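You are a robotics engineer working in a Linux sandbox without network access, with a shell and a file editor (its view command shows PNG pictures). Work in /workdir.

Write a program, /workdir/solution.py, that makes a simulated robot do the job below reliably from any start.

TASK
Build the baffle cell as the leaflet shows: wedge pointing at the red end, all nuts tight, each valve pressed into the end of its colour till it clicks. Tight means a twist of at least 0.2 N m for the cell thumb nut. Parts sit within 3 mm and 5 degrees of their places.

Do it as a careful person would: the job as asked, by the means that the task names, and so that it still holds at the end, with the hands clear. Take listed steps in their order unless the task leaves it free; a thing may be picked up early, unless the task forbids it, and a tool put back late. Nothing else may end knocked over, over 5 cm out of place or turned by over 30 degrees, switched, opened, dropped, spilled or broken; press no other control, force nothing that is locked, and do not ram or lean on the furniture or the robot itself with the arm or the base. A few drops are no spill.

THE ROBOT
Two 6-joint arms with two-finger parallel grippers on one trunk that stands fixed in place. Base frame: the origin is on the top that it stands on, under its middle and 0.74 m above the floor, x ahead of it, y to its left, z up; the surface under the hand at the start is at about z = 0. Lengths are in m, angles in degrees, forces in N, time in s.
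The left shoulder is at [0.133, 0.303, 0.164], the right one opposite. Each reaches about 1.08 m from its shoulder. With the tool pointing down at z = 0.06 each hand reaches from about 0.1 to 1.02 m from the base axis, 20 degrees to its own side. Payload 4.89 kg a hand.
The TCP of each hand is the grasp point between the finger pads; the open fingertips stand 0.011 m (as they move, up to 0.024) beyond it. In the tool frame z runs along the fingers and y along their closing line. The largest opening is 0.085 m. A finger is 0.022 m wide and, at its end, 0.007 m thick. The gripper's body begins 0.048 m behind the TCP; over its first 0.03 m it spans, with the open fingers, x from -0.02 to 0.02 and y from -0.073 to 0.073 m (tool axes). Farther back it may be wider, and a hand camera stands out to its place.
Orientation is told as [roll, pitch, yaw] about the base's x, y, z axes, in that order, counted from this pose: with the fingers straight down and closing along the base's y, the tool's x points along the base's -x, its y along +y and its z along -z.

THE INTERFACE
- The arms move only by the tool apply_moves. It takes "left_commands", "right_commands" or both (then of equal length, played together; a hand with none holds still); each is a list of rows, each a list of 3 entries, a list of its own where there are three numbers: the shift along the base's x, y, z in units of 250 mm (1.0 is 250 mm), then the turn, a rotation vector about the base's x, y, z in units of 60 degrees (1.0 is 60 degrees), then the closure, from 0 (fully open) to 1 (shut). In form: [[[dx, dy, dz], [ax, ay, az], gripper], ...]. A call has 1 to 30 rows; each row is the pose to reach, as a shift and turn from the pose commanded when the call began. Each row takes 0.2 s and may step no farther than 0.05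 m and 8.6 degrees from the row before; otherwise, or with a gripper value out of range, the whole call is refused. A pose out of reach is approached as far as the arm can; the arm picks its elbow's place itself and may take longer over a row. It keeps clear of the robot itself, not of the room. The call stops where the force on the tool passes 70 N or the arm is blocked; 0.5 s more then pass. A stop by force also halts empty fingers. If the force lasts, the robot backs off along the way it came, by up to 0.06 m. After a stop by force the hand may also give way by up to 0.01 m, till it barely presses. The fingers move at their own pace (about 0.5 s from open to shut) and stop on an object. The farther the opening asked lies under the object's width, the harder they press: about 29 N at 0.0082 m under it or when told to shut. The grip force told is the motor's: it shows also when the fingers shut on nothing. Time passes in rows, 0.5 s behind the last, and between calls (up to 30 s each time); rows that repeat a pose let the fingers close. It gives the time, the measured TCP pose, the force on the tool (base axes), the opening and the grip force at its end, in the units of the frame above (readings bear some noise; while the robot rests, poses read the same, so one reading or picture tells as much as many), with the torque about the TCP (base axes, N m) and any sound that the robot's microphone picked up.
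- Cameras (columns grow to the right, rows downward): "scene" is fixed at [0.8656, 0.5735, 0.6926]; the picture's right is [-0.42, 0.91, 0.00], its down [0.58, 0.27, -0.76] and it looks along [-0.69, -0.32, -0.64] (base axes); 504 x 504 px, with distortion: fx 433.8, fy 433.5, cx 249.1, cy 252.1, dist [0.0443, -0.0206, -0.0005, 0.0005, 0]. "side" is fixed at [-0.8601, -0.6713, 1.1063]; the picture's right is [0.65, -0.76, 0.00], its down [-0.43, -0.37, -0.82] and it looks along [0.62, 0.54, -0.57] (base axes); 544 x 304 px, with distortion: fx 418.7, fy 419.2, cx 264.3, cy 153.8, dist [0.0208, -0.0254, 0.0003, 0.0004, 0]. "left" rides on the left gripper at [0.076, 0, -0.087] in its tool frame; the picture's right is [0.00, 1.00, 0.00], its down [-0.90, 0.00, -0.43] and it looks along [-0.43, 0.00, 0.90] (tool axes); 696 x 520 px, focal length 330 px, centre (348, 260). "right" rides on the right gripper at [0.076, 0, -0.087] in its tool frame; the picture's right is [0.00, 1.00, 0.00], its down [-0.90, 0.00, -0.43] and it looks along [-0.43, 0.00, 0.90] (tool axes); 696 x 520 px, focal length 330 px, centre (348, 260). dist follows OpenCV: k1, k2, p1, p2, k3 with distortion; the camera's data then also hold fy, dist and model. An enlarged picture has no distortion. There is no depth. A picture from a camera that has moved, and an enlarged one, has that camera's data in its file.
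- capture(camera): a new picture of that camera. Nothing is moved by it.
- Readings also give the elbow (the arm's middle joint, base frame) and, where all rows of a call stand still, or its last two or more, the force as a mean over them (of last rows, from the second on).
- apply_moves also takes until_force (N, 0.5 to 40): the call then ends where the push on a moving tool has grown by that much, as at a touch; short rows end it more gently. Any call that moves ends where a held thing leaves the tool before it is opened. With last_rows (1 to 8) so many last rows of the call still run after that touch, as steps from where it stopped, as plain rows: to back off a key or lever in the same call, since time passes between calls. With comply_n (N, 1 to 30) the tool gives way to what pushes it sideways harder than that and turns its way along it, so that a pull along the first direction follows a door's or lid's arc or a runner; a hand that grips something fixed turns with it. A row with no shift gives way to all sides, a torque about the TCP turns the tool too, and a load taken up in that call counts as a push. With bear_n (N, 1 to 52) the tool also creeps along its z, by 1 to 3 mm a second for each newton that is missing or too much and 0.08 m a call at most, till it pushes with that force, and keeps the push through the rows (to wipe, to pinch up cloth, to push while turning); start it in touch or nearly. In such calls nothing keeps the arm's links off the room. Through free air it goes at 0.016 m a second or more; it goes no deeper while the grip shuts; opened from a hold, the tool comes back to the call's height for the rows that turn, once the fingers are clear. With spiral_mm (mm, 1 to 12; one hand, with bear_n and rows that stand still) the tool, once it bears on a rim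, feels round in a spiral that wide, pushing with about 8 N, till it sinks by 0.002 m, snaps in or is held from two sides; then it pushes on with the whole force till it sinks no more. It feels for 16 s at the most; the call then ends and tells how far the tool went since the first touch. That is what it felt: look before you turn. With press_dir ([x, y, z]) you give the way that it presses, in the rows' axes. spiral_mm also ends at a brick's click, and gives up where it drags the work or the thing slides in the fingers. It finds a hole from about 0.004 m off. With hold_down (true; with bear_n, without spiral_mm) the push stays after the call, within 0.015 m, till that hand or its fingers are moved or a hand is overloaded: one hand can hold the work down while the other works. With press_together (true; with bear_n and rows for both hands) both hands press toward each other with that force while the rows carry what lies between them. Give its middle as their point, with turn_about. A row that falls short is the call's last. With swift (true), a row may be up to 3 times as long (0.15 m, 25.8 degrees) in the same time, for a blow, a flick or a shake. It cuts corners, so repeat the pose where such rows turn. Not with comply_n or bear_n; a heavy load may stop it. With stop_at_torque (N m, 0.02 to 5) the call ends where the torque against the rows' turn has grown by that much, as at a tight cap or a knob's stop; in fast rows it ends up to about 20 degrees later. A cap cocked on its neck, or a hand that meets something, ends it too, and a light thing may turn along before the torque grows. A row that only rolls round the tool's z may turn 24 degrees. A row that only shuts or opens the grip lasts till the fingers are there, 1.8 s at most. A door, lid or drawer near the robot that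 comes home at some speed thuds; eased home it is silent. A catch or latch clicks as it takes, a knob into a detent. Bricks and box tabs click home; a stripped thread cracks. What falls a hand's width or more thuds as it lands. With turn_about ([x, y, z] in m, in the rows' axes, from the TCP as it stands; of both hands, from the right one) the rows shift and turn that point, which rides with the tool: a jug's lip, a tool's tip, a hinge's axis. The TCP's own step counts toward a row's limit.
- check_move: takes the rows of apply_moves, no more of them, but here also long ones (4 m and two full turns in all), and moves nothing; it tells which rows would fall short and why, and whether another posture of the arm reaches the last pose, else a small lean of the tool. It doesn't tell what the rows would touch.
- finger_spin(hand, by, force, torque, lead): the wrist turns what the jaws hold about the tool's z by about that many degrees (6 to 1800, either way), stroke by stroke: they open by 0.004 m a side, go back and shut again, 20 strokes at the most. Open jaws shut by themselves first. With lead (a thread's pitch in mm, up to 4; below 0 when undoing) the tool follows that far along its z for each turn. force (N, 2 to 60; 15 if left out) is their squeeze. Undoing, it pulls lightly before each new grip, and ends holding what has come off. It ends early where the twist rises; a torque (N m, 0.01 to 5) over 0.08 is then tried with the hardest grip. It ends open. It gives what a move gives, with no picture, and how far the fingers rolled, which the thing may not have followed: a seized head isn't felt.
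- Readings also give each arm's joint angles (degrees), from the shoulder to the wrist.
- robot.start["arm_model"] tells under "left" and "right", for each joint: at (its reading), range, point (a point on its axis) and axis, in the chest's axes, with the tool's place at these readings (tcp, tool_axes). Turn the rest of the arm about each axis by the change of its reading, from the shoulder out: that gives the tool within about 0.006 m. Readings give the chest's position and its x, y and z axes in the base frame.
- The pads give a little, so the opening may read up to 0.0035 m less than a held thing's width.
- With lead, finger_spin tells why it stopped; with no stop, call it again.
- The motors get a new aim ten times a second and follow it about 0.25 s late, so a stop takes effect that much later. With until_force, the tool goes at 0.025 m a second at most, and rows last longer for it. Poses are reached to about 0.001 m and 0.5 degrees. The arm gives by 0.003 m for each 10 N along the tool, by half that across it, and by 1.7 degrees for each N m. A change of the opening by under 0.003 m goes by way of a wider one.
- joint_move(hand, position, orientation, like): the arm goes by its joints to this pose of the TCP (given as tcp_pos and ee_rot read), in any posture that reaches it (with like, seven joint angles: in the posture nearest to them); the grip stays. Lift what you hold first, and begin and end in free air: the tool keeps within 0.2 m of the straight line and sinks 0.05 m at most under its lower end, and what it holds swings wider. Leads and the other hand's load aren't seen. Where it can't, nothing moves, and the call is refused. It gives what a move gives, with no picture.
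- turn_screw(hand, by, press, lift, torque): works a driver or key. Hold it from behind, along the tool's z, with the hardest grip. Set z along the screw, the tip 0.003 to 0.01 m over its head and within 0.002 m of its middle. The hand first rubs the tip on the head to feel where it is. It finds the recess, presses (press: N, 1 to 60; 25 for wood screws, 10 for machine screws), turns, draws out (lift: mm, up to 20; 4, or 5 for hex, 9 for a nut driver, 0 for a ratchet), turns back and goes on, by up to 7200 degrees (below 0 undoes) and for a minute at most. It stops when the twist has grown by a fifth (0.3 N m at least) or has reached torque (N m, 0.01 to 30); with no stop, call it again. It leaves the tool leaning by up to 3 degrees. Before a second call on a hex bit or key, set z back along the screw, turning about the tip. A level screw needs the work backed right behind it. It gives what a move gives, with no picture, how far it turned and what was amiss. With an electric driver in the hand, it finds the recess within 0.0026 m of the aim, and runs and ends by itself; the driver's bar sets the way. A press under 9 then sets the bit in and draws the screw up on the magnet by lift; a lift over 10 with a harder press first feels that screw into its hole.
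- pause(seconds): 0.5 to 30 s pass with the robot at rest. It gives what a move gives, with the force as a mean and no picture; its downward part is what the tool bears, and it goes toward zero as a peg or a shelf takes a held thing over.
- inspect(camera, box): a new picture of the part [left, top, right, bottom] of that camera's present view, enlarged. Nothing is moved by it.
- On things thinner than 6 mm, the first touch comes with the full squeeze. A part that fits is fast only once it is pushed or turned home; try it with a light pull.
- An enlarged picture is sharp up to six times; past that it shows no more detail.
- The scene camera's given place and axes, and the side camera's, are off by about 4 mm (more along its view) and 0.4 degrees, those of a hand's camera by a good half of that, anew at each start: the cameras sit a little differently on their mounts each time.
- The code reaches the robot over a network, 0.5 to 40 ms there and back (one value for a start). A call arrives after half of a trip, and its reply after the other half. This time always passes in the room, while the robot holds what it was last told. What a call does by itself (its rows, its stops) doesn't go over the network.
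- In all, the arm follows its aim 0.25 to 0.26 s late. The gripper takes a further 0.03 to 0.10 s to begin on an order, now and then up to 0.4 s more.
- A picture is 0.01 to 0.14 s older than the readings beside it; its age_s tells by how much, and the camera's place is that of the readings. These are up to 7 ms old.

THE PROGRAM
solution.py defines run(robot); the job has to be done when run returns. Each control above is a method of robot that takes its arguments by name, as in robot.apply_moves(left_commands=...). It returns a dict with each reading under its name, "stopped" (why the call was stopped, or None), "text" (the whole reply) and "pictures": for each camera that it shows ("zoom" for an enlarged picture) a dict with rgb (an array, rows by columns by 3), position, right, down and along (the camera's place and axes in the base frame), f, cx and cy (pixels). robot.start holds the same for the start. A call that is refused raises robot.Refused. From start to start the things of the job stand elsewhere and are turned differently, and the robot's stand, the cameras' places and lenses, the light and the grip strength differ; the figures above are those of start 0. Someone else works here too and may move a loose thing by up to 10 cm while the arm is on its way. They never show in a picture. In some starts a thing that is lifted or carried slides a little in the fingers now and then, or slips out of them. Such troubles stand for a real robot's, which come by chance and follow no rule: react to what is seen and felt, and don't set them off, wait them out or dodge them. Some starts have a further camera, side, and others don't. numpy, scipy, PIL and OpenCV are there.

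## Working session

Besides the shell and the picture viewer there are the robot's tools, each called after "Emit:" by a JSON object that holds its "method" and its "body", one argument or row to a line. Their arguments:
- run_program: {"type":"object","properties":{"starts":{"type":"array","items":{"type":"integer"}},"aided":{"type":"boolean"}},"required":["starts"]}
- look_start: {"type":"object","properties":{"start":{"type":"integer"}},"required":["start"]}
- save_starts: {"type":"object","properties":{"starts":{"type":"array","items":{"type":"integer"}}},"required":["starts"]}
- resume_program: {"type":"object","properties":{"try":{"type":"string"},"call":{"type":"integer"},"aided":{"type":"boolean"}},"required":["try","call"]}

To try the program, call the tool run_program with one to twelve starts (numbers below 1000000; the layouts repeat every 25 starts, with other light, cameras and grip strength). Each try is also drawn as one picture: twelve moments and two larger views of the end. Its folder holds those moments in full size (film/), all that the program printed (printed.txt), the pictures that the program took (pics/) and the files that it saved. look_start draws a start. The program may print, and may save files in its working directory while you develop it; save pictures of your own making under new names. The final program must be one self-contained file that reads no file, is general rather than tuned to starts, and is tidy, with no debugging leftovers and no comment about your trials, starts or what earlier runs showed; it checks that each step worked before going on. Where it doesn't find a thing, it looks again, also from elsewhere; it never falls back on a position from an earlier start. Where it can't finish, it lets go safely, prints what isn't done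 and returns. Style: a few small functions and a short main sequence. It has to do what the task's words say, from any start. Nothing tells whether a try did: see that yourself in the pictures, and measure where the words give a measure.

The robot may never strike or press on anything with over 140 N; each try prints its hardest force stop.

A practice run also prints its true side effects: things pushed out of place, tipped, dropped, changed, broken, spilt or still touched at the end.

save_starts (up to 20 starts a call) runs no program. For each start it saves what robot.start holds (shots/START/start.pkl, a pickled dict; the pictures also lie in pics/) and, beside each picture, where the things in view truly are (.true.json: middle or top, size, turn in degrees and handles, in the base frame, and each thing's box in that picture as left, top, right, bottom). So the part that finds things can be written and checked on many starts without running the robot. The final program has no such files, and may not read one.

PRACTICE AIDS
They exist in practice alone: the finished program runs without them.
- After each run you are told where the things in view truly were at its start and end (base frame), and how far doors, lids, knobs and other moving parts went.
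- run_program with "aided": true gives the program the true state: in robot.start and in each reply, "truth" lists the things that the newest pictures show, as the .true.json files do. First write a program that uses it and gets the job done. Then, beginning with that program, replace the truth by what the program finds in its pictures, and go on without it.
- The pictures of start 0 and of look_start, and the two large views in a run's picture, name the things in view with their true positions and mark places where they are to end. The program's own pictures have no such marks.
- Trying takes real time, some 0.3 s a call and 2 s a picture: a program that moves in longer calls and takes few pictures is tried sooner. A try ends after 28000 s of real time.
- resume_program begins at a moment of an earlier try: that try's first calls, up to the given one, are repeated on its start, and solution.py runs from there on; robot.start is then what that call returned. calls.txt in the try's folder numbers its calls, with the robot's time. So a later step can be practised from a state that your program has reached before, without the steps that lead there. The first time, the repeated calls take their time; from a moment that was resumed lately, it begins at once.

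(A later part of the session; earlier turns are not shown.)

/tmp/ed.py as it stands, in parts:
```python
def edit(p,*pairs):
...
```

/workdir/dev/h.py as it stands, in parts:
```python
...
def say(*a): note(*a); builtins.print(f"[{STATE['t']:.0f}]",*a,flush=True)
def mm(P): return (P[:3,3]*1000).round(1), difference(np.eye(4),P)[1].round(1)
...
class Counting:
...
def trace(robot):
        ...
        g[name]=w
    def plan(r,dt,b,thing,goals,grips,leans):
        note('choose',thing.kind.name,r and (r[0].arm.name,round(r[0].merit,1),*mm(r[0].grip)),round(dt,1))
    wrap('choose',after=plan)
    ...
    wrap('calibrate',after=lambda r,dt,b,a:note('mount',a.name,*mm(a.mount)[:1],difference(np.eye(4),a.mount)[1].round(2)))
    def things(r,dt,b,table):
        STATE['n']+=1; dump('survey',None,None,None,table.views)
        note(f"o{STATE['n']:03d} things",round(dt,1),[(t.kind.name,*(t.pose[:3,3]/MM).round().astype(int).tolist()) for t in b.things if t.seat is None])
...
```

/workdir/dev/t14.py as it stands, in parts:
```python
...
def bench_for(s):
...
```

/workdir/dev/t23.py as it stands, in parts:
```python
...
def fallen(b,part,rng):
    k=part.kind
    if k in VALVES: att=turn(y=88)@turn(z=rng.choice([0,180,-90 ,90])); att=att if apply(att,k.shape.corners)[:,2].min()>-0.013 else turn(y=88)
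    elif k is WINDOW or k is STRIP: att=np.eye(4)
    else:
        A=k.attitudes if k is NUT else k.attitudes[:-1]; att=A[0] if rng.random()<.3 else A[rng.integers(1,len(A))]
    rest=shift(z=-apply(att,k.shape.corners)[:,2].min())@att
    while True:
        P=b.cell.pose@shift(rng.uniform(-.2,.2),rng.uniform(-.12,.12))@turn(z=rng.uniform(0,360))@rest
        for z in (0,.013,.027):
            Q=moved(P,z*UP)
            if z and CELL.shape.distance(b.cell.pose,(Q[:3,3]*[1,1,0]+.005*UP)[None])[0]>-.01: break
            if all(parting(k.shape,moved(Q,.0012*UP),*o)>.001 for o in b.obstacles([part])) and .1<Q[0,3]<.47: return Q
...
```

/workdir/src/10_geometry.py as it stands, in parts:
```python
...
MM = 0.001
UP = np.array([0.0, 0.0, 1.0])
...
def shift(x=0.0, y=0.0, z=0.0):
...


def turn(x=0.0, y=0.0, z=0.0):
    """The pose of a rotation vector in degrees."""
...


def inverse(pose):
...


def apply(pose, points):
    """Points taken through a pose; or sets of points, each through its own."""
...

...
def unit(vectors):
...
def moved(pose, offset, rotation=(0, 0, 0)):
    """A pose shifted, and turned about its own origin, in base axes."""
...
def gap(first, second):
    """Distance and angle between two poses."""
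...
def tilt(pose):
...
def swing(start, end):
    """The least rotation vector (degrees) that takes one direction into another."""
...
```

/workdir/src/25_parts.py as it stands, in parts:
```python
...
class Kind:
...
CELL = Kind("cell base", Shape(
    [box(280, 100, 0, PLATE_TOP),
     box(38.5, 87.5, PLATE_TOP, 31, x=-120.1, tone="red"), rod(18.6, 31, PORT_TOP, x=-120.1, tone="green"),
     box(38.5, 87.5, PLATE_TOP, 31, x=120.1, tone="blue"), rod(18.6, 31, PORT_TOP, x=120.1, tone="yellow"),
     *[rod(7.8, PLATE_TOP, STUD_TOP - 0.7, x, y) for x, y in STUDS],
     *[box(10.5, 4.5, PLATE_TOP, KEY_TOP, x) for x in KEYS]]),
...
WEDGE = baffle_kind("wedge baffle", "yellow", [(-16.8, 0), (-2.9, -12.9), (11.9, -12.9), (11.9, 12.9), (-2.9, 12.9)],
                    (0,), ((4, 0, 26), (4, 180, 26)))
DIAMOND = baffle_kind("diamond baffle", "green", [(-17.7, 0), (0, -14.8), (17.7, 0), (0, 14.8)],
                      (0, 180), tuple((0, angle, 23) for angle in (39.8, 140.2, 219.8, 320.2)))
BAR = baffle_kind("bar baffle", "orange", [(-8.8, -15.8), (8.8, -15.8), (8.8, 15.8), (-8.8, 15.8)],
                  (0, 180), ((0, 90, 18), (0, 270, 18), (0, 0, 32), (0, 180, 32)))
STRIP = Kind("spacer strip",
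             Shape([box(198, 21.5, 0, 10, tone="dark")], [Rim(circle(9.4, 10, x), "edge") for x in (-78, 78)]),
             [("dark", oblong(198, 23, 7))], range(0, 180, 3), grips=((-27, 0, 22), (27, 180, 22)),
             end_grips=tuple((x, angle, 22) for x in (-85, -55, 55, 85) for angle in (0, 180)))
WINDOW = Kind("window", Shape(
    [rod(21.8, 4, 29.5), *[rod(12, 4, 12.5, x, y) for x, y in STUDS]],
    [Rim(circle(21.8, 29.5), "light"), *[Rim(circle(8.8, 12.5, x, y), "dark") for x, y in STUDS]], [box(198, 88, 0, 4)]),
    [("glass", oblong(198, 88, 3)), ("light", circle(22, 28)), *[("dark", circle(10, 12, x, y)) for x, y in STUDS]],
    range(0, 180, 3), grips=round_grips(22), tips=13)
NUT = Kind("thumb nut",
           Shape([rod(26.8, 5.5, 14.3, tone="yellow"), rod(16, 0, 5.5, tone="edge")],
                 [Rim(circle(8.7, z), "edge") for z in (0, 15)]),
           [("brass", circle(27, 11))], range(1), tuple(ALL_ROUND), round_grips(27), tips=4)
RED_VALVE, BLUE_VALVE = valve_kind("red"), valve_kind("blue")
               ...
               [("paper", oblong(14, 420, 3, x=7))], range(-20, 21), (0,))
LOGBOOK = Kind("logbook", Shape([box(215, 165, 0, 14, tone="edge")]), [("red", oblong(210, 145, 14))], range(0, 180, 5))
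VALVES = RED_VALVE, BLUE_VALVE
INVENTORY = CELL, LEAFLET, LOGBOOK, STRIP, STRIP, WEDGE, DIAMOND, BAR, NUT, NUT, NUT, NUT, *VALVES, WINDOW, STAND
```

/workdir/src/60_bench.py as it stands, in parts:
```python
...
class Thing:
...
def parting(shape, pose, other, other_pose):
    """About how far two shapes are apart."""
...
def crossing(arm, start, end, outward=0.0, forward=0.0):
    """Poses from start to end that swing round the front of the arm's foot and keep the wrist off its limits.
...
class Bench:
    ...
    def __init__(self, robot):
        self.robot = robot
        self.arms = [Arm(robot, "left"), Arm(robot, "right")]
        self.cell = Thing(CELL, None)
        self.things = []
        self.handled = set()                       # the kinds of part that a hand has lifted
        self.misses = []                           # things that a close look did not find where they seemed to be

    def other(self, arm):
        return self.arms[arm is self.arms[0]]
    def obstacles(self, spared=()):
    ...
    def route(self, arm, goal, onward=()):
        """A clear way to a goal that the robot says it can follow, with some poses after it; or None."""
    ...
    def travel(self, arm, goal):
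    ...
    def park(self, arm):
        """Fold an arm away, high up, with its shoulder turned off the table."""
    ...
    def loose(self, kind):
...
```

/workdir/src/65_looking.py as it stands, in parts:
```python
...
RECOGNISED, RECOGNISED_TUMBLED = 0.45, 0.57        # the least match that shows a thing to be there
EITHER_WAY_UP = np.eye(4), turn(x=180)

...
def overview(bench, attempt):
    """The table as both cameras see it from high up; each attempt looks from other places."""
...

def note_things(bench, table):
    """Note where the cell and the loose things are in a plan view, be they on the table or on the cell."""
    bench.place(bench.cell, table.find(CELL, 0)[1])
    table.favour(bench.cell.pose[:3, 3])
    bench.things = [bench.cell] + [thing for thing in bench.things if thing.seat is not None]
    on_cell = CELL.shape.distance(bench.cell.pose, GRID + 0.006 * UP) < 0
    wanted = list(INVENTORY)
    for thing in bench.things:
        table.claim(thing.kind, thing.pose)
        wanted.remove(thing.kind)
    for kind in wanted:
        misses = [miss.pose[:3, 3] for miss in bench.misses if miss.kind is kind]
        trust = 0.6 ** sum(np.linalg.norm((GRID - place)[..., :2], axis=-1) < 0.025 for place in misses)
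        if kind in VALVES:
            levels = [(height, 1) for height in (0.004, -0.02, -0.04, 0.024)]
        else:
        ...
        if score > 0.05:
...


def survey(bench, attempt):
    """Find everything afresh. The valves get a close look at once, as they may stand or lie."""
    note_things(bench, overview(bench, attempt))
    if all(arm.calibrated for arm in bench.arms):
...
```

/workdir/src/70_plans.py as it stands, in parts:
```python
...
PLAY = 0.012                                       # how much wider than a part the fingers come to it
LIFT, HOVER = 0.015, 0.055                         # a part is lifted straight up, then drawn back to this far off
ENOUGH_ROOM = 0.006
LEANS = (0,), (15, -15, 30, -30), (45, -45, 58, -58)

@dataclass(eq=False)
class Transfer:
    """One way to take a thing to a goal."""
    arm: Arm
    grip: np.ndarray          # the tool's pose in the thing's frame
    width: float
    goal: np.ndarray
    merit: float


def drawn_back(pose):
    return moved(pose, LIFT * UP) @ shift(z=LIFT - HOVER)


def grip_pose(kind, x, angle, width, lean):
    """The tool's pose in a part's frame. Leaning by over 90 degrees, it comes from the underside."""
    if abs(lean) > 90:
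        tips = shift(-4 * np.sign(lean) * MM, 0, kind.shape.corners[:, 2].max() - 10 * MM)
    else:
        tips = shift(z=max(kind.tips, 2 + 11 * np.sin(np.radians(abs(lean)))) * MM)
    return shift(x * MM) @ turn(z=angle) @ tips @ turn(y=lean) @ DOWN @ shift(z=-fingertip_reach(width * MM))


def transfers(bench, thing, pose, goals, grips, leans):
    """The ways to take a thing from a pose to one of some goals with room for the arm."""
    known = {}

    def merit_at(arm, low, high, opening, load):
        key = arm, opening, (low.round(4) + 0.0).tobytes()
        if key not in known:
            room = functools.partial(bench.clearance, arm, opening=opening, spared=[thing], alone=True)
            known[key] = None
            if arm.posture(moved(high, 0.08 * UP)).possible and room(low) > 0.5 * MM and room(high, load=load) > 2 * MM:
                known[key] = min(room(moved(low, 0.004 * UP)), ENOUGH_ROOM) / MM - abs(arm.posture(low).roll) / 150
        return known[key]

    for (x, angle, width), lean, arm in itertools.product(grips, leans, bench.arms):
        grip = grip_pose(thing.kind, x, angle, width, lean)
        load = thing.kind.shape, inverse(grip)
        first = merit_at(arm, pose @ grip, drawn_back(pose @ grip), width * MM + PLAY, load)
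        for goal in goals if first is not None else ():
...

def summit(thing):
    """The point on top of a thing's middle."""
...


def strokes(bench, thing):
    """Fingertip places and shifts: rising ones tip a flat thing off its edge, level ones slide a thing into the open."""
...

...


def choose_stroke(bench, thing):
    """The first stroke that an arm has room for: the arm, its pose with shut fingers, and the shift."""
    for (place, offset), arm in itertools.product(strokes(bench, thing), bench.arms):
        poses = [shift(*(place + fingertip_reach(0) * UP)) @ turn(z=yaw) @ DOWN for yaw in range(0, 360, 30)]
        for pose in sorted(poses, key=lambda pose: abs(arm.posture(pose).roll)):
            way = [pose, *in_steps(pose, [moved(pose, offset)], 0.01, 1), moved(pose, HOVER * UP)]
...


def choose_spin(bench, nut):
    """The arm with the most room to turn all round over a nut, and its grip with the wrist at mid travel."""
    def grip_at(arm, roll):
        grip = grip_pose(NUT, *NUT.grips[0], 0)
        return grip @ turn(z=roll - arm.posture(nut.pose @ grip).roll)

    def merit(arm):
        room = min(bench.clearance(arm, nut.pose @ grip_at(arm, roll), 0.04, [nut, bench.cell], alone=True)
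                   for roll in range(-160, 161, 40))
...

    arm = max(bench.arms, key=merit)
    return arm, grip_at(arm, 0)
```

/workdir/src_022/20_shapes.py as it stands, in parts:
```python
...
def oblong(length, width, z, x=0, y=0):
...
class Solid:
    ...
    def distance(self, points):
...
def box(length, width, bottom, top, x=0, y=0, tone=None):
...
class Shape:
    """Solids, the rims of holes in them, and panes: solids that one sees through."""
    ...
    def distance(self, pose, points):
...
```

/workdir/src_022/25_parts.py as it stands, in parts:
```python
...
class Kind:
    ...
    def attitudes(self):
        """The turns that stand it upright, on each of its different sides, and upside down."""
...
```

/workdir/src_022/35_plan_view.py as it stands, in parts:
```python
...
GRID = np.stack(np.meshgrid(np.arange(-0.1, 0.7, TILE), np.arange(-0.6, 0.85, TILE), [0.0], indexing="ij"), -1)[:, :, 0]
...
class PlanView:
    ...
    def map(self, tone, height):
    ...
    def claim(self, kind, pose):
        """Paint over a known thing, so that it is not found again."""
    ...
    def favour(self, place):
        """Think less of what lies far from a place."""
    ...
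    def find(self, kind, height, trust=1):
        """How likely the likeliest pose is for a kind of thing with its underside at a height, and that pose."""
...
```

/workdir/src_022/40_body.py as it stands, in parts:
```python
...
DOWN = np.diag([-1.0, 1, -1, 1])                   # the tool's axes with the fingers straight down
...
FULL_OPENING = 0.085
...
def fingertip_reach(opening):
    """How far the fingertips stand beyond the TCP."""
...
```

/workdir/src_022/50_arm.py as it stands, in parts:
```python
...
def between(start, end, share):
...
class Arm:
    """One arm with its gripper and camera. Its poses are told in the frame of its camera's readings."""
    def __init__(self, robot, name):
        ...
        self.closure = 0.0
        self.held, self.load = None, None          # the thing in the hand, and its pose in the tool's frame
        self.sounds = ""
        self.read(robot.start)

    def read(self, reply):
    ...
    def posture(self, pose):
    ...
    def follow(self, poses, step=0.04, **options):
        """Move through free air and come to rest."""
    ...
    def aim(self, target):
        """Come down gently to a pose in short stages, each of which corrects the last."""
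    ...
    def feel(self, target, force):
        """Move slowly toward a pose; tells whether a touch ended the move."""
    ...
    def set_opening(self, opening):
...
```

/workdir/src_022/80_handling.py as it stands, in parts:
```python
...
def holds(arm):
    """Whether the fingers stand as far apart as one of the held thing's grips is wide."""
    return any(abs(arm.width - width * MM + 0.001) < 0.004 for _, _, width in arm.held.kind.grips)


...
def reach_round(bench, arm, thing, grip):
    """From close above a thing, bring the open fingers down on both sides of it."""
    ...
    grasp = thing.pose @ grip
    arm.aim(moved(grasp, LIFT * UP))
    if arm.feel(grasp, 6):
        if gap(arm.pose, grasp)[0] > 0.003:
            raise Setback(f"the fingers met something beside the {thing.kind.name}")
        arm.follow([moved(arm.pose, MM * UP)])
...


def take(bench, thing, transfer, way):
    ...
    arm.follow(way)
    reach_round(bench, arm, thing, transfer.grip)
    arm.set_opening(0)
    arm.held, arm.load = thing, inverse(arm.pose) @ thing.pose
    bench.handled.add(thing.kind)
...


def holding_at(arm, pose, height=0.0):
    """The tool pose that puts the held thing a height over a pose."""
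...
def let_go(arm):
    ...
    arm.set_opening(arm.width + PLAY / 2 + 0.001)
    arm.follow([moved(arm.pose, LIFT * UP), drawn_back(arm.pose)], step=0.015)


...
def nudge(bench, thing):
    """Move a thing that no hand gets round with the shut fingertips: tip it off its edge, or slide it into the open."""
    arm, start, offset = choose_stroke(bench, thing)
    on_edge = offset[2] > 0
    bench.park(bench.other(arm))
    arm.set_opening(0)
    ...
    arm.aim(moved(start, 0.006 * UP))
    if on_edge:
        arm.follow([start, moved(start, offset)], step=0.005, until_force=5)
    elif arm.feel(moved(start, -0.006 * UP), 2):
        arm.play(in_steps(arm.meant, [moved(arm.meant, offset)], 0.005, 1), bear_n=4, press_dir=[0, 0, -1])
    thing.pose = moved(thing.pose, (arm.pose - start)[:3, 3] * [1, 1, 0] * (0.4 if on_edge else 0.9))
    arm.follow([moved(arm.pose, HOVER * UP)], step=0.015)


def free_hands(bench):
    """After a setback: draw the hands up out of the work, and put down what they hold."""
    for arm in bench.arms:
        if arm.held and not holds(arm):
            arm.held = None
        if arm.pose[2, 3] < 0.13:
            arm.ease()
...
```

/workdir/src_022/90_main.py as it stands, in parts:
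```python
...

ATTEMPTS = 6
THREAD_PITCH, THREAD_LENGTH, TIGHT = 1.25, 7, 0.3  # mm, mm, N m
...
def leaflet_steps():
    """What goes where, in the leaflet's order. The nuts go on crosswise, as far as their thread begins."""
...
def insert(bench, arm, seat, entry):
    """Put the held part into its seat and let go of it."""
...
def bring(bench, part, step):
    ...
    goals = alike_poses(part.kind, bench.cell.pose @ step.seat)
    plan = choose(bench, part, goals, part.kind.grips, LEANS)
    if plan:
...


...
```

```bash
cd /workdir && cp -r src src_024pre && cat > /tmp/e1.py <<'E'
import sys; sys.path.insert(0,'/tmp')
from ed import *
edit('src/25_parts.py',('''LOGBOOK = Kind("logbook", Shape([box(215, 165, 0, 14, tone="edge")]), [("red", oblong(210, 145, 14))], range(0, 180, 5))''',
'''LOGBOOK = Kind("logbook", Shape([box(215, 165, 0, 14, tone="edge")]), [("red", oblong(210, 145, 14))], range(-20, 21, 4))'''))
edit('src/50_arm.py',('''        self.held, self.load = None, None          # the thing in the hand, and its pose in the tool's frame
''','''        self.held, self.load = None, None          # the thing in the hand, and its pose in the tool's frame
        self.span = 0.0                            # how wide that is between the fingers
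'''))
edit('src/60_bench.py',('''        self.misses = []                           # things that a close look did not find where they seemed to be
''','''        self.misses = []                           # things that a close look did not find where they seemed to be
        self.snags = []                            # tool poses that the open fingers did not get down to
'''))
between('src/65_looking.py','def note_things','def survey','''def trust_in(bench, kind, places):
    """Less than 1 at places where a close look has missed a thing of this kind."""
    misses = [miss.pose[:3, 3] for miss in bench.misses if miss.kind is kind]
    return 0.6 ** sum(np.linalg.norm((places - miss)[..., :2], axis=-1) < 0.025 for miss in misses)


def sightings(bench, table, kind):
    """The likeliest poses of a kind of thing in a plan view, with their scores: on the table, and on the cell."""
    if kind in VALVES:
        levels = [(height, 1) for height in (0.004, -0.02, -0.04, 0.024)]
    else:
        on_cell = CELL.shape.distance(bench.cell.pose, GRID + 0.006 * UP) < 0
        levels = [(0, ~on_cell)] + [(z, 0.8 * on_cell) for z in (0.013, 0.026, 0.04) if kind in bench.handled]
    return [table.find(kind, height, trust_in(bench, kind, GRID) * where) for height, where in levels]


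def note_things(bench, table, sought):
    """Note where things are in a plan view. A sought part that shows nowhere clearly is taken to be where it was."""
    bench.place(bench.cell, table.find(CELL, 0)[1])
    table.favour(bench.cell.pose[:3, 3])
    bench.things = [bench.cell] + [thing for thing in bench.things if thing.seat is not None]
    wanted = list(INVENTORY)
    for thing in bench.things:
        table.claim(thing.kind, thing.pose)
        wanted.remove(thing.kind)
    while wanted:
        kind = wanted.pop(0)
        found = sightings(bench, table, kind)
        if (sought and sought.seat is None and kind is sought.kind and kind not in wanted
                and all(gap(other.pose, sought.pose)[0] > 0.06 for other in bench.loose(kind))):
            found.append((CLEAR_SIGHTING * trust_in(bench, kind, sought.pose[:3, 3]), sought.pose))
        score, pose = max(found, key=lambda sighting: sighting[0])
        if score > FAINT_SIGHTING:
            bench.things.append(Thing(kind, pose))
            table.claim(kind, pose)


''')
edit('src/65_looking.py',('def survey(bench, attempt):','def survey(bench, attempt, sought):'),
('note_things(bench, overview(bench, attempt))','note_things(bench, overview(bench, attempt), sought)'),
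('EITHER_WAY_UP =','FAINT_SIGHTING, CLEAR_SIGHTING = 0.05, 0.4         # scores in the plan view\nEITHER_WAY_UP ='))
between('src/70_plans.py','@dataclass(eq=False)\nclass Transfer','def summit','''@dataclass(eq=False)
class Grip:
    pose: np.ndarray          # the tool's pose in the thing's frame
    width: float
    effort: float


@dataclass(eq=False)
class Transfer:
    """One way to take a thing to a goal."""
    arm: Arm
    grip: Grip
    goal: np.ndarray
    merit: float


def raised(pose, height):
    """A tool pose moved upward along the faces of the finger pads."""
    closing = pose[:3, 1]
    return moved(pose, height * unit(UP - closing[2] * closing))


def drawn_back(pose):
    return raised(pose, LIFT) @ shift(z=LIFT - HOVER)


def grip_at(x, tips, width, lean):
    """A grip with the fingertips at a pose, moved along the part's x."""
    pose = shift(x * MM) @ tips @ turn(y=lean) @ DOWN @ shift(z=-fingertip_reach(width))
    return Grip(pose, width, abs(lean) / 12 + abs(x) / 60)


def side_grips(kind, places, leans):
    """Grips on the sides of a part. Leaning by over 90 degrees, the hand comes from its underside."""
    def tips(lean):
        if abs(lean) > 90:
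            return shift(-4 * np.sign(lean) * MM, 0, kind.shape.corners[:, 2].max() - 10 * MM)
        return shift(z=max(kind.tips, 2 + 11 * np.sin(np.radians(abs(lean)))) * MM)

    return [grip_at(x, turn(z=angle) @ tips(lean), width * MM, lean)
            for (x, angle, width), lean in itertools.product(places, leans)]


def edge_grips(kind, heading):
    """Grips across the thickness of a flat part that stands on edge, with its side at a heading uppermost."""
    thickness = kind.shape.corners[:, 2].max()
    tips = shift(z=thickness / 2) @ turn(z=heading) @ turn(y=90) @ shift(z=2 * MM)
    places = sorted({x for x, _, _ in kind.grips + kind.end_grips})
    return [grip_at(x, tips @ turn(z=side), thickness, lean)
            for x, side, lean in itertools.product(places, (-90, 90), (0, 25, -25))]


def snagged(bench, pose):
    """Whether the fingers have met something on their way down to a pose like this one."""
    tips = shift(z=fingertip_reach(0))
    return any(gap(pose @ tips, snag @ tips)[0] < 0.012 and abs(pose[:3, 1] @ snag[:3, 1]) > 0.9 for snag in bench.snags)


def transfers(bench, thing, pose, goals, grips):
    """The ways to take a thing from a pose to one of some goals with room for the arm."""
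    def merit_at(arm, low, high, opening, load):
        room = functools.partial(bench.clearance, arm, opening=opening, spared=[thing], alone=True)
        if arm.posture(moved(high, 0.08 * UP)).possible and room(low) > 0.5 * MM and room(high, load=load) > 2 * MM:
            return min(room(raised(low, 0.004)), ENOUGH_ROOM) / MM - abs(arm.posture(low).roll) / 150
        return None

    known = {}
    for grip, arm in itertools.product(grips, bench.arms):
        start, load = pose @ grip.pose, (thing.kind.shape, inverse(grip.pose))
        first = None if snagged(bench, start) else merit_at(arm, start, drawn_back(start), grip.width + PLAY, load)
        for goal in goals if first is not None else ():
            end = goal @ grip.pose
            key = arm, grip.width, (end.round(4) + 0.0).tobytes()
            if key not in known:
                known[key] = merit_at(arm, end, moved(end, HOVER * UP), grip.width + PLAY / 2, load)
            if known[key] is not None:
                yield Transfer(arm, grip, goal, first + known[key] - grip.effort - gap(arm.pose, pose)[0])


def choose(bench, thing, goals, grip_sets):
    """The best transfer that the robot itself says it can make, with the way to its start; or None."""
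    for grips in grip_sets:
        found = transfers(bench, thing, thing.pose, goals, grips)
        for transfer in sorted(found, key=lambda transfer: -transfer.merit)[:5]:
            arm, start, end = transfer.arm, thing.pose @ transfer.grip.pose, transfer.goal @ transfer.grip.pose
            bench.park(bench.other(arm))
            arm.set_opening(transfer.grip.width + PLAY)
            high = [moved(pose, 0.1 * UP) for pose in (drawn_back(start), end)]
            way = bench.route(arm, drawn_back(start), [start, start, high[0], *crossing(arm, *high), end, end])
            if way:
                return transfer, way
    return None


def free_places(bench, thing, attitude=np.eye(4), height=0.0):
    """Poses on or just over the bare table near the cell for a thing in some attitude, the nearest first."""
    shape = thing.kind.shape
    rest = shift(z=height - apply(attitude, shape.corners)[:, 2].min()) @ attitude
    places = [shift(x, bench.cell.pose[1, 3] + y)
              for x in np.arange(0.17, 0.43, 0.05) for y in np.arange(-0.4, 0.36, 0.05)]
    places.sort(key=lambda place: gap(place, thing.pose)[0])
    symmetry = min(2, len(thing.kind.alike)) if tilt(attitude) < 1 else 1
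    for place, angle in itertools.product(places, range(0, 360 // symmetry, 45)):
        pose = place @ turn(z=angle) @ rest
        if all(parting(shape, pose, *obstacle) > 0.025 for obstacle in bench.obstacles([thing])):
            yield pose


def alike_poses(kind, pose):
    return [pose @ turn(z=angle) for angle in kind.alike]


def detours(bench, thing, goals):
    """Free places to take a thing to first, with the sets of grips for that.

    A part is laid flat where a hand can take it on to its goal. If upside down, it is laid on its side.
    If on edge, it may be let go of so far tipped that it lies down.
    """
    kind, places = thing.kind, thing.kind.grips + thing.kind.end_grips
    if tilt(thing.pose) > 120:
        yield free_places(bench, thing, turn(y=90)), [side_grips(kind, places, (135, -135))]
    else:
        upright = side_grips(kind, kind.grips, (0,))
        handy = (pose for pose in free_places(bench, thing) if any(transfers(bench, thing, pose, goals, upright)))
        yield ((alike for pose in handy for alike in alike_poses(kind, pose)[:2]),
               [side_grips(kind, places, leans) for leans in LEANS])
    if 45 < tilt(thing.pose) < 135 and kind in FLAT_PARTS:
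        heading = 30 * round(np.degrees(np.arctan2(thing.pose[2, 1], thing.pose[2, 0])) / 30)
        yield free_places(bench, thing, turn(y=-50) @ turn(z=-heading), 0.004), [edge_grips(kind, heading)]


def choose_detour(bench, thing, goals):
    """A transfer to a handier place, with the way to its start; or None."""
    plans = (choose(bench, thing, list(itertools.islice(places, 24)), grip_sets)
             for places, grip_sets in detours(bench, thing, goals) for _ in range(3))
    return next(filter(None, plans), None)


''')
between('src/70_plans.py','def strokes','def choose_stroke','''def slides(bench, thing):
    """The shifts along the table that a thing has room for, those that end farthest in the open first."""
    def room_after(offset):
        pose = moved(thing.pose, offset + MM * UP)
        return min(parting(thing.kind.shape, pose, *obstacle) for obstacle in bench.obstacles([thing]))

    x, least = thing.pose[0, 3], min(room_after(0), 0) - 2 * MM
    offsets = [turn(z=heading)[:3, 0] * length for heading in range(0, 360, 15) for length in (0.04, 0.08, 0.13)]
    offsets.sort(key=lambda offset: 0.3 * abs(x + offset[0] - 0.33) - min(room_after(offset), 0.08)
                 - np.linalg.norm(offset) / 5)
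    for offset in offsets:
        if 0.1 < x + offset[0] < 0.47 and all(room_after(offset * share) > least for share in np.linspace(0.1, 1, 10)):
            yield offset


''')
edit('src/70_plans.py',('''    """The first stroke that an arm has room for: the arm, its pose with shut fingers, and the shift."""
    for (place, offset), arm in itertools.product(strokes(bench, thing), bench.arms):
        poses = [shift(*(place + fingertip_reach(0) * UP)) @ turn(z=yaw) @ DOWN for yaw in range(0, 360, 30)]
''','''    """The first slide that an arm has room for: the arm, its pose with the shut fingers on the thing, and the shift."""
    poses = [shift(*(summit(thing) + fingertip_reach(0) * UP)) @ turn(z=yaw) @ DOWN for yaw in range(0, 360, 30)]
    for offset, arm in itertools.product(slides(bench, thing), bench.arms):
'''),
('''    def grip_at(arm, roll):
        grip = grip_pose(NUT, *NUT.grips[0], 0)
''','''    def rolled(arm, roll):
        grip = side_grips(NUT, NUT.grips[:1], (0,))[0].pose
'''),('nut.pose @ grip_at(arm, roll)','nut.pose @ rolled(arm, roll)'),('return arm, grip_at(arm, 0)','return arm, rolled(arm, 0)'))
edit('src/25_parts.py',('VALVES = RED_VALVE, BLUE_VALVE\n','VALVES, FLAT_PARTS = (RED_VALVE, BLUE_VALVE), (WEDGE, DIAMOND, BAR, STRIP, NUT)\n'))
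edit('src/80_handling.py',('''    """Whether the fingers stand as far apart as one of the held thing's grips is wide."""
    return any(abs(arm.width - width * MM + 0.001) < 0.004 for _, _, width in arm.held.kind.grips)
''','''    """Whether the fingers stand as far apart as the held thing is wide."""
    return abs(arm.width - arm.span + 0.001) < 0.004
'''),
('''    arm.aim(moved(grasp, LIFT * UP))
    if arm.feel(grasp, 6):
        if gap(arm.pose, grasp)[0] > 0.003:
''','''    arm.aim(raised(grasp, LIFT))
    if arm.feel(grasp, 6):
        if gap(arm.pose, grasp)[0] > 0.003:
            bench.snags.append(grasp)
'''),
('reach_round(bench, arm, thing, transfer.grip)','reach_round(bench, arm, thing, transfer.grip.pose)'),
('arm.held, arm.load = thing, inverse(arm.pose) @ thing.pose','arm.held, arm.load, arm.span = thing, inverse(arm.pose) @ thing.pose, transfer.grip.width'),
('arm.follow([moved(arm.pose, LIFT * UP), drawn_back(arm.pose)], step=0.015)','arm.follow([raised(arm.pose, LIFT), drawn_back(arm.pose)], step=0.015)'),
('''    """Move a thing that no hand gets round with the shut fingertips: tip it off its edge, or slide it into the open."""
    arm, start, offset = choose_stroke(bench, thing)
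    on_edge = offset[2] > 0
''','''    """Slide a thing that no hand gets round into the open, with the shut fingertips."""
    arm, start, offset = choose_stroke(bench, thing)
'''),
('''    if on_edge:
        arm.follow([start, moved(start, offset)], step=0.005, until_force=5)
    elif arm.feel(''','''    if arm.feel('''),
('[1, 1, 0] * (0.4 if on_edge else 0.9))','[0.9, 0.9, 0])'),
('''        if arm.held and not holds(arm):
            arm.held = None
''','''        if arm.held and not holds(arm):
            arm.held.pose, arm.held = fallen(arm.held), None
'''),
('def free_hands(bench):','''def fallen(thing):
    """A guess at where a thing has come down that has left the hand."""
    middle = apply(thing.pose, thing.kind.shape.solids[0].corners).mean(0)
    return moved(thing.pose, min(0, 0.035 - middle[2]) * UP)


def free_hands(bench):'''))
edit('src/90_main.py',('ATTEMPTS = 6','ATTEMPTS = 8'),('survey(bench, attempt)','survey(bench, attempt, step.part)'),
('plan = choose(bench, part, goals, part.kind.grips, LEANS)','plan = choose(bench, part, goals, [side_grips(part.kind, part.kind.grips, leans) for leans in LEANS])'))
edit('dev/h.py',("def plan(r,dt,b,thing,goals,grips,leans):","def plan(r,dt,b,thing,goals,sets):"),("*mm(r[0].grip))","*mm(r[0].grip.pose),r[0].grip.width)"),("def things(r,dt,b,table):","def things(r,dt,b,table,sought):"))
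E
python3 /tmp/e1.py && cd dev && cat > t22.py <<'E'
"""offline: run the whole plan on every layout with a teleporting robot"""
from t14 import *
import time,vis
def play(self,poses,**o):
    self.pose=self.meant=poses[-1]; self.width=(1-self.closure)*FULL_OPENING
    if self.held: self.width=self.span; self.held.pose=self.pose@self.load
vis.Arm.play=play
def move(b,part,plan,over):
    t,way=plan; arm=t.arm; arm.follow(way); arm.pose=part.pose@t.grip.pose; arm.held,arm.load,arm.span=part,inverse(t.grip.pose),t.grip.width; arm.closure=1
    arm.play([drawn_back(arm.pose)]); b.travel(arm,holding_at(arm,t.goal,over)); arm.play([holding_at(arm,t.goal)]); arm.held=None; arm.closure=.6; arm.play([drawn_back(arm.pose)])
def fit_offline(b,part,step):
    out=''; k=part.kind
    for _ in range(6):
        goals=alike_poses(k,b.cell.pose@step.seat)
        if plan:=choose(b,part,goals,[side_grips(k,k.grips,l) for l in LEANS]):
            move(b,part,plan,max(step.entry+.02,.04)); part.seat=step.seat; lean=round(tilt(plan[0].grip.pose@DOWN))
            return out+plan[0].arm.name[0]+(str(lean) if lean else '')
        elif plan:=choose_detour(b,part,goals):
            move(b,part,plan,HOVER); e=abs(tilt(part.pose)-50)<1; out+='E' if e else 'D'
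            if e: part.pose=moved(part.pose,-part.pose[2,3]*UP,swing(part.pose[:3,2],UP))
        else:
            arm,start,off=choose_stroke(b,part); out+='S'
            part.pose=moved(part.pose,off*.9)
    return out+'FAIL'
if __name__=='__main__':
  for s in map(int,sys.argv[1:]):
    b=bench_for(s); res=[]; t0=time.time()
    for a in b.arms: a.meant=a.pose
    for step in leaflet_steps():
        part=min(b.loose(step.kind),key=lambda p:gap(p.pose,b.cell.pose@step.seat)[0])
        try: res.append(fit_offline(b,part,step))
        except Setback as e:
            res.append(f'[{e}]'); part.pose=b.cell.pose@step.seat; part.seat=step.seat
            for a in b.arms: a.held=None; a.pose=a.meant=a.parked
    print(s,*res,round(time.time()-t0),flush=True)
E
python3 - <<'E'
s=open('t23.py').read()
s=s.replace("elif k is WINDOW or k is STRIP: att=np.eye(4)","elif k is WINDOW: att=np.eye(4)")
s=s.replace("A=k.attitudes if k is NUT else k.attitudes[:-1];","A=[np.eye(4)]+([turn(y=90),turn(x=180)] if k is NUT else [turn(x=90)] if k in (STRIP,WEDGE) else [turn(x=90),turn(y=90)] if k is BAR else [turn(x=90)@turn(z=39.8)]);")
open('t23.py','w').write(s)
E
grep -n "def true_things" -A14 h.py vis.py t*.py | head -30; (timeout 570 python3 t22.py $(seq 0 12) > /tmp/a.txt 2>&1 & timeout 570 python3 t22.py $(seq 13 24) > /tmp/b.txt 2>&1; wait); cat /tmp/a.txt /tmp/b.txt
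```

```text
vis.py:44:def true_things(things):
vis.py-45-    out=[]
vis.py-46-    for t in things:
vis.py-47-        k=KINDS.get(t['name'])
vis.py-48-        if k is None: continue
vis.py-49-        P=shift(t['centre'][0],t['centre'][1],t['foot_top_z'][0])@turn(z=t['yaw'])
vis.py-50-        if k is WEDGE: P=P@shift(0.0025)
vis.py-51-        if k in(RED_VALVE,BLUE_VALVE): P=P@shift(0,-0.005)
vis.py-52-        if k is LEAFLET:
vis.py-53-            P=P@turn(z=90)
vis.py-54-            if P[0,0]<0: P=P@turn(z=180)
vis.py-55-            P=P@shift(-0.0965)
vis.py-56-        th=Thing(k,P); th.true=t; out.append(th)
vis.py-57-    return out
vis.py-58-def layout(s):
0 l r l r30 l15 l l l l l l l 16
1 r r r l30 l30 l15 l r r r r r15 18
2 r r15 r r15 l l l l l l l l 14
3 r l15 l r r l l l l l l l 16
4 l l l r r r r r r l l l 14
5 r r r l45 l15 l r r r r l l 18
6 r r r r r r r r r r r r 15
7 l15 l l r r l l l l l l l 16
8 Dl l r r30 l15 l l l l l l l 20
9 l l l r r r r r r r r r 18
10 l r15 r r r l l l l l l l 15
11 r l l r r r r r r r r r 15
12 l l l r r15 r r r r r r r 17
13 l l l l r r r r r r r l 16
14 r r15 r r r15 r r r r r r r 17
15 r r r r r15 l l l l l l l 13
16 r r l r r l l l l l l l 17
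17 l l l r r r r r r r r r 15
18 r r l r r15 r r r r r r r 15
19 r r r r r30 l r r l l l l 17
20 r r r l45 l15 l15 l r r l l l15 16
21 r r r l r l l l l l l l 19
22 l r30 r r r l l l l l l l 18
23 l l30 l r Dr l l l l l l l 16
24 l l l r r l l l l l l l 20
```

```bash
cd /workdir/dev && sed -i 's/note_things(b,PlanView(load(p)\[.views.\]))/note_things(b,PlanView(load(p)["views"]),None)/' t30.py && (timeout 560 python3 t23.py $(seq 100 139) > /tmp/a.txt 2>&1 & timeout 560 python3 t23.py $(seq 140 179) > /tmp/b.txt 2>&1; wait); cat /tmp/a.txt /tmp/b.txt | awk '{ $1=$1; print }' | grep -v " [lr][0-9]* [0-9]*$" | cut -c1-120; cat /tmp/a.txt /tmp/b.txt | wc -l
```

```text
101 spacer strip [-163 -2 11] 90 Er 15
104 red valve [-173 9 9] 88 Sr58 7
105 spacer strip [-121 -116 11] 90 Er 3
107 diamond baffle [ 1 56 11] 90 SSSSSSFAIL 24
108 wedge baffle [-153 -36 13] 90 [no hand can get at the wedge baffle] 7
109 thumb nut [ 17 120 14] 180 Dl45 7
110 thumb nut [ 151 -103 14] 180 SDl30 11
112 bar baffle [ 119 -116 16] 90 Dl 3
115 thumb nut [141 92 14] 180 SDr30 14
116 spacer strip [131 -97 11] 90 Er 22
121 spacer strip [-7 78 0] 0 SDr 8
124 red valve [114 113 9] 88 Sr30 8
126 spacer strip [-174 115 11] 90 Er 15
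131 thumb nut [ 13 -84 14] 180 Dr45 5
132 red valve [176 113 9] 88 Sl58 8
133 thumb nut [ 76 -69 14] 180 SDr30 9
138 thumb nut [ 24 105 14] 180 Dl30 7
140 thumb nut [ 83 -66 14] 180 SDr30 10
143 blue valve [191 1 9] 88 Sr45 9
147 wedge baffle [-87 -96 13] 90 Er 7
148 diamond baffle [178 86 11] 90 Dr 3
154 spacer strip [-118 -72 11] 90 Er 10
155 diamond baffle [ 90 -69 11] 90 Er 4
156 blue valve [-198 -97 9] 88 Sr58 11
157 wedge baffle [-42 -73 13] 90 Er 6
159 red valve [196 -28 9] 88 Sr58 12
160 wedge baffle [-32 -63 13] 90 El 7
161 blue valve [ 35 -78 9] 88 [no hand can get at the blue valve] 17
169 red valve [-120 -71 9] 88 SSl30 28
170 blue valve [183 86 9] 88 [no hand can get at the blue valve] 319
171 blue valve [-22 94 9] 88 Sl45 8
172 spacer strip [ 82 114 11] 90 Er 16
173 blue valve [-110 93 9] 88 Sr45 14
174 spacer strip [ 169 -106 11] 90 Er 20
175 red valve [ 11 -102 9] 88 Sl30 26
76
```

```bash
cd /workdir && cat > dev/sol_drop.py <<'E'
import sys
sys.path.insert(0,'/workdir/dev')
import h,vis
import numpy as np
def run(robot):
    rng=np.random.default_rng(int(abs(robot.start['right_tcp_pos'][0]*1e4+robot.start['left_tcp_pos'][1]*1e5)))
    robot=h.trace(robot); g=vars(vis); S={'drop':False}; done=set()
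    present,rows,play=g['present'],vis.Arm.rows,vis.Arm.play
    def my_present(b,arm,seat,entry):
        t=arm.held
        if t.kind.name not in done and rng.random()<(0.25 if t.kind is vis.NUT else 0.4): S['drop']=True; done.add(t.kind.name)
        try: return present(b,arm,seat,entry)
        finally: S['drop']=False
    def my_play(self,poses,**o):
        if S['drop'] and self.held:
            S['drop']=False; n=len(poses); k=int(rng.integers(1,max(2,n-3))); R=rows(self,poses[:k+2]); L=R[self.name+'_commands']
            for r in L[k:]: r[2]=float(np.clip(1-(self.width+0.012)/0.085,0,1))
            h.say('DROP',self.held.kind.name,k,n,h.mm(poses[min(k,n-1)])[0])
            self.read(self.robot.apply_moves(**R,**o))
            if self.width<self.span+0.005: self.closure=L[-1][2]; play(self,[self.meant]*3)
            return 'let it go (test)'
        return play(self,poses,**o)
    g['present']=my_present; vis.Arm.play=my_play
    def no_tighten(b,step): pass
    g['tighten']=no_tighten
    vis.run(robot)
E
cp -r src src_024 && cp dev/sol_drop.py solution.py; grep -h "left the tool" runs/020*/log.txt runs/023*/log.txt 2>/dev/null| grep play | cut -c1-200 | head
```

```text
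[ 273.8 #153] play {} 21 (right hand): the held thing left the tool; the comm off [-29.4 -18.2  -1. ] F [0.2, 0.2, -0.4] w 0.0001
[ 312.2 #195] play {} 21 (right hand): the held thing left the tool; the comm off [-0.1 -0.7 -0.1] F [0.7, -0.5, -0.1] w 0.0
[ 627.9 #371] play {} 3 (left hand): the held thing left the tool; the comman off [ 0.1  0.4 -1.4] F [-0.3, 1.1, 1.1] w 0.0
[1184.8 #682] play {} 3 (right hand): the held thing left the tool; the comma off [ 4.2 -0.2 -4.2] F [0.4, -0.2, 0.0] w 0.0001
[ 390.3 #240] play {} 7 (right hand): the held thing left the tool; the comma off [ 1.1 -0.4  0. ] F [-0.5, 0.6, -0.5] w 0.0001
```

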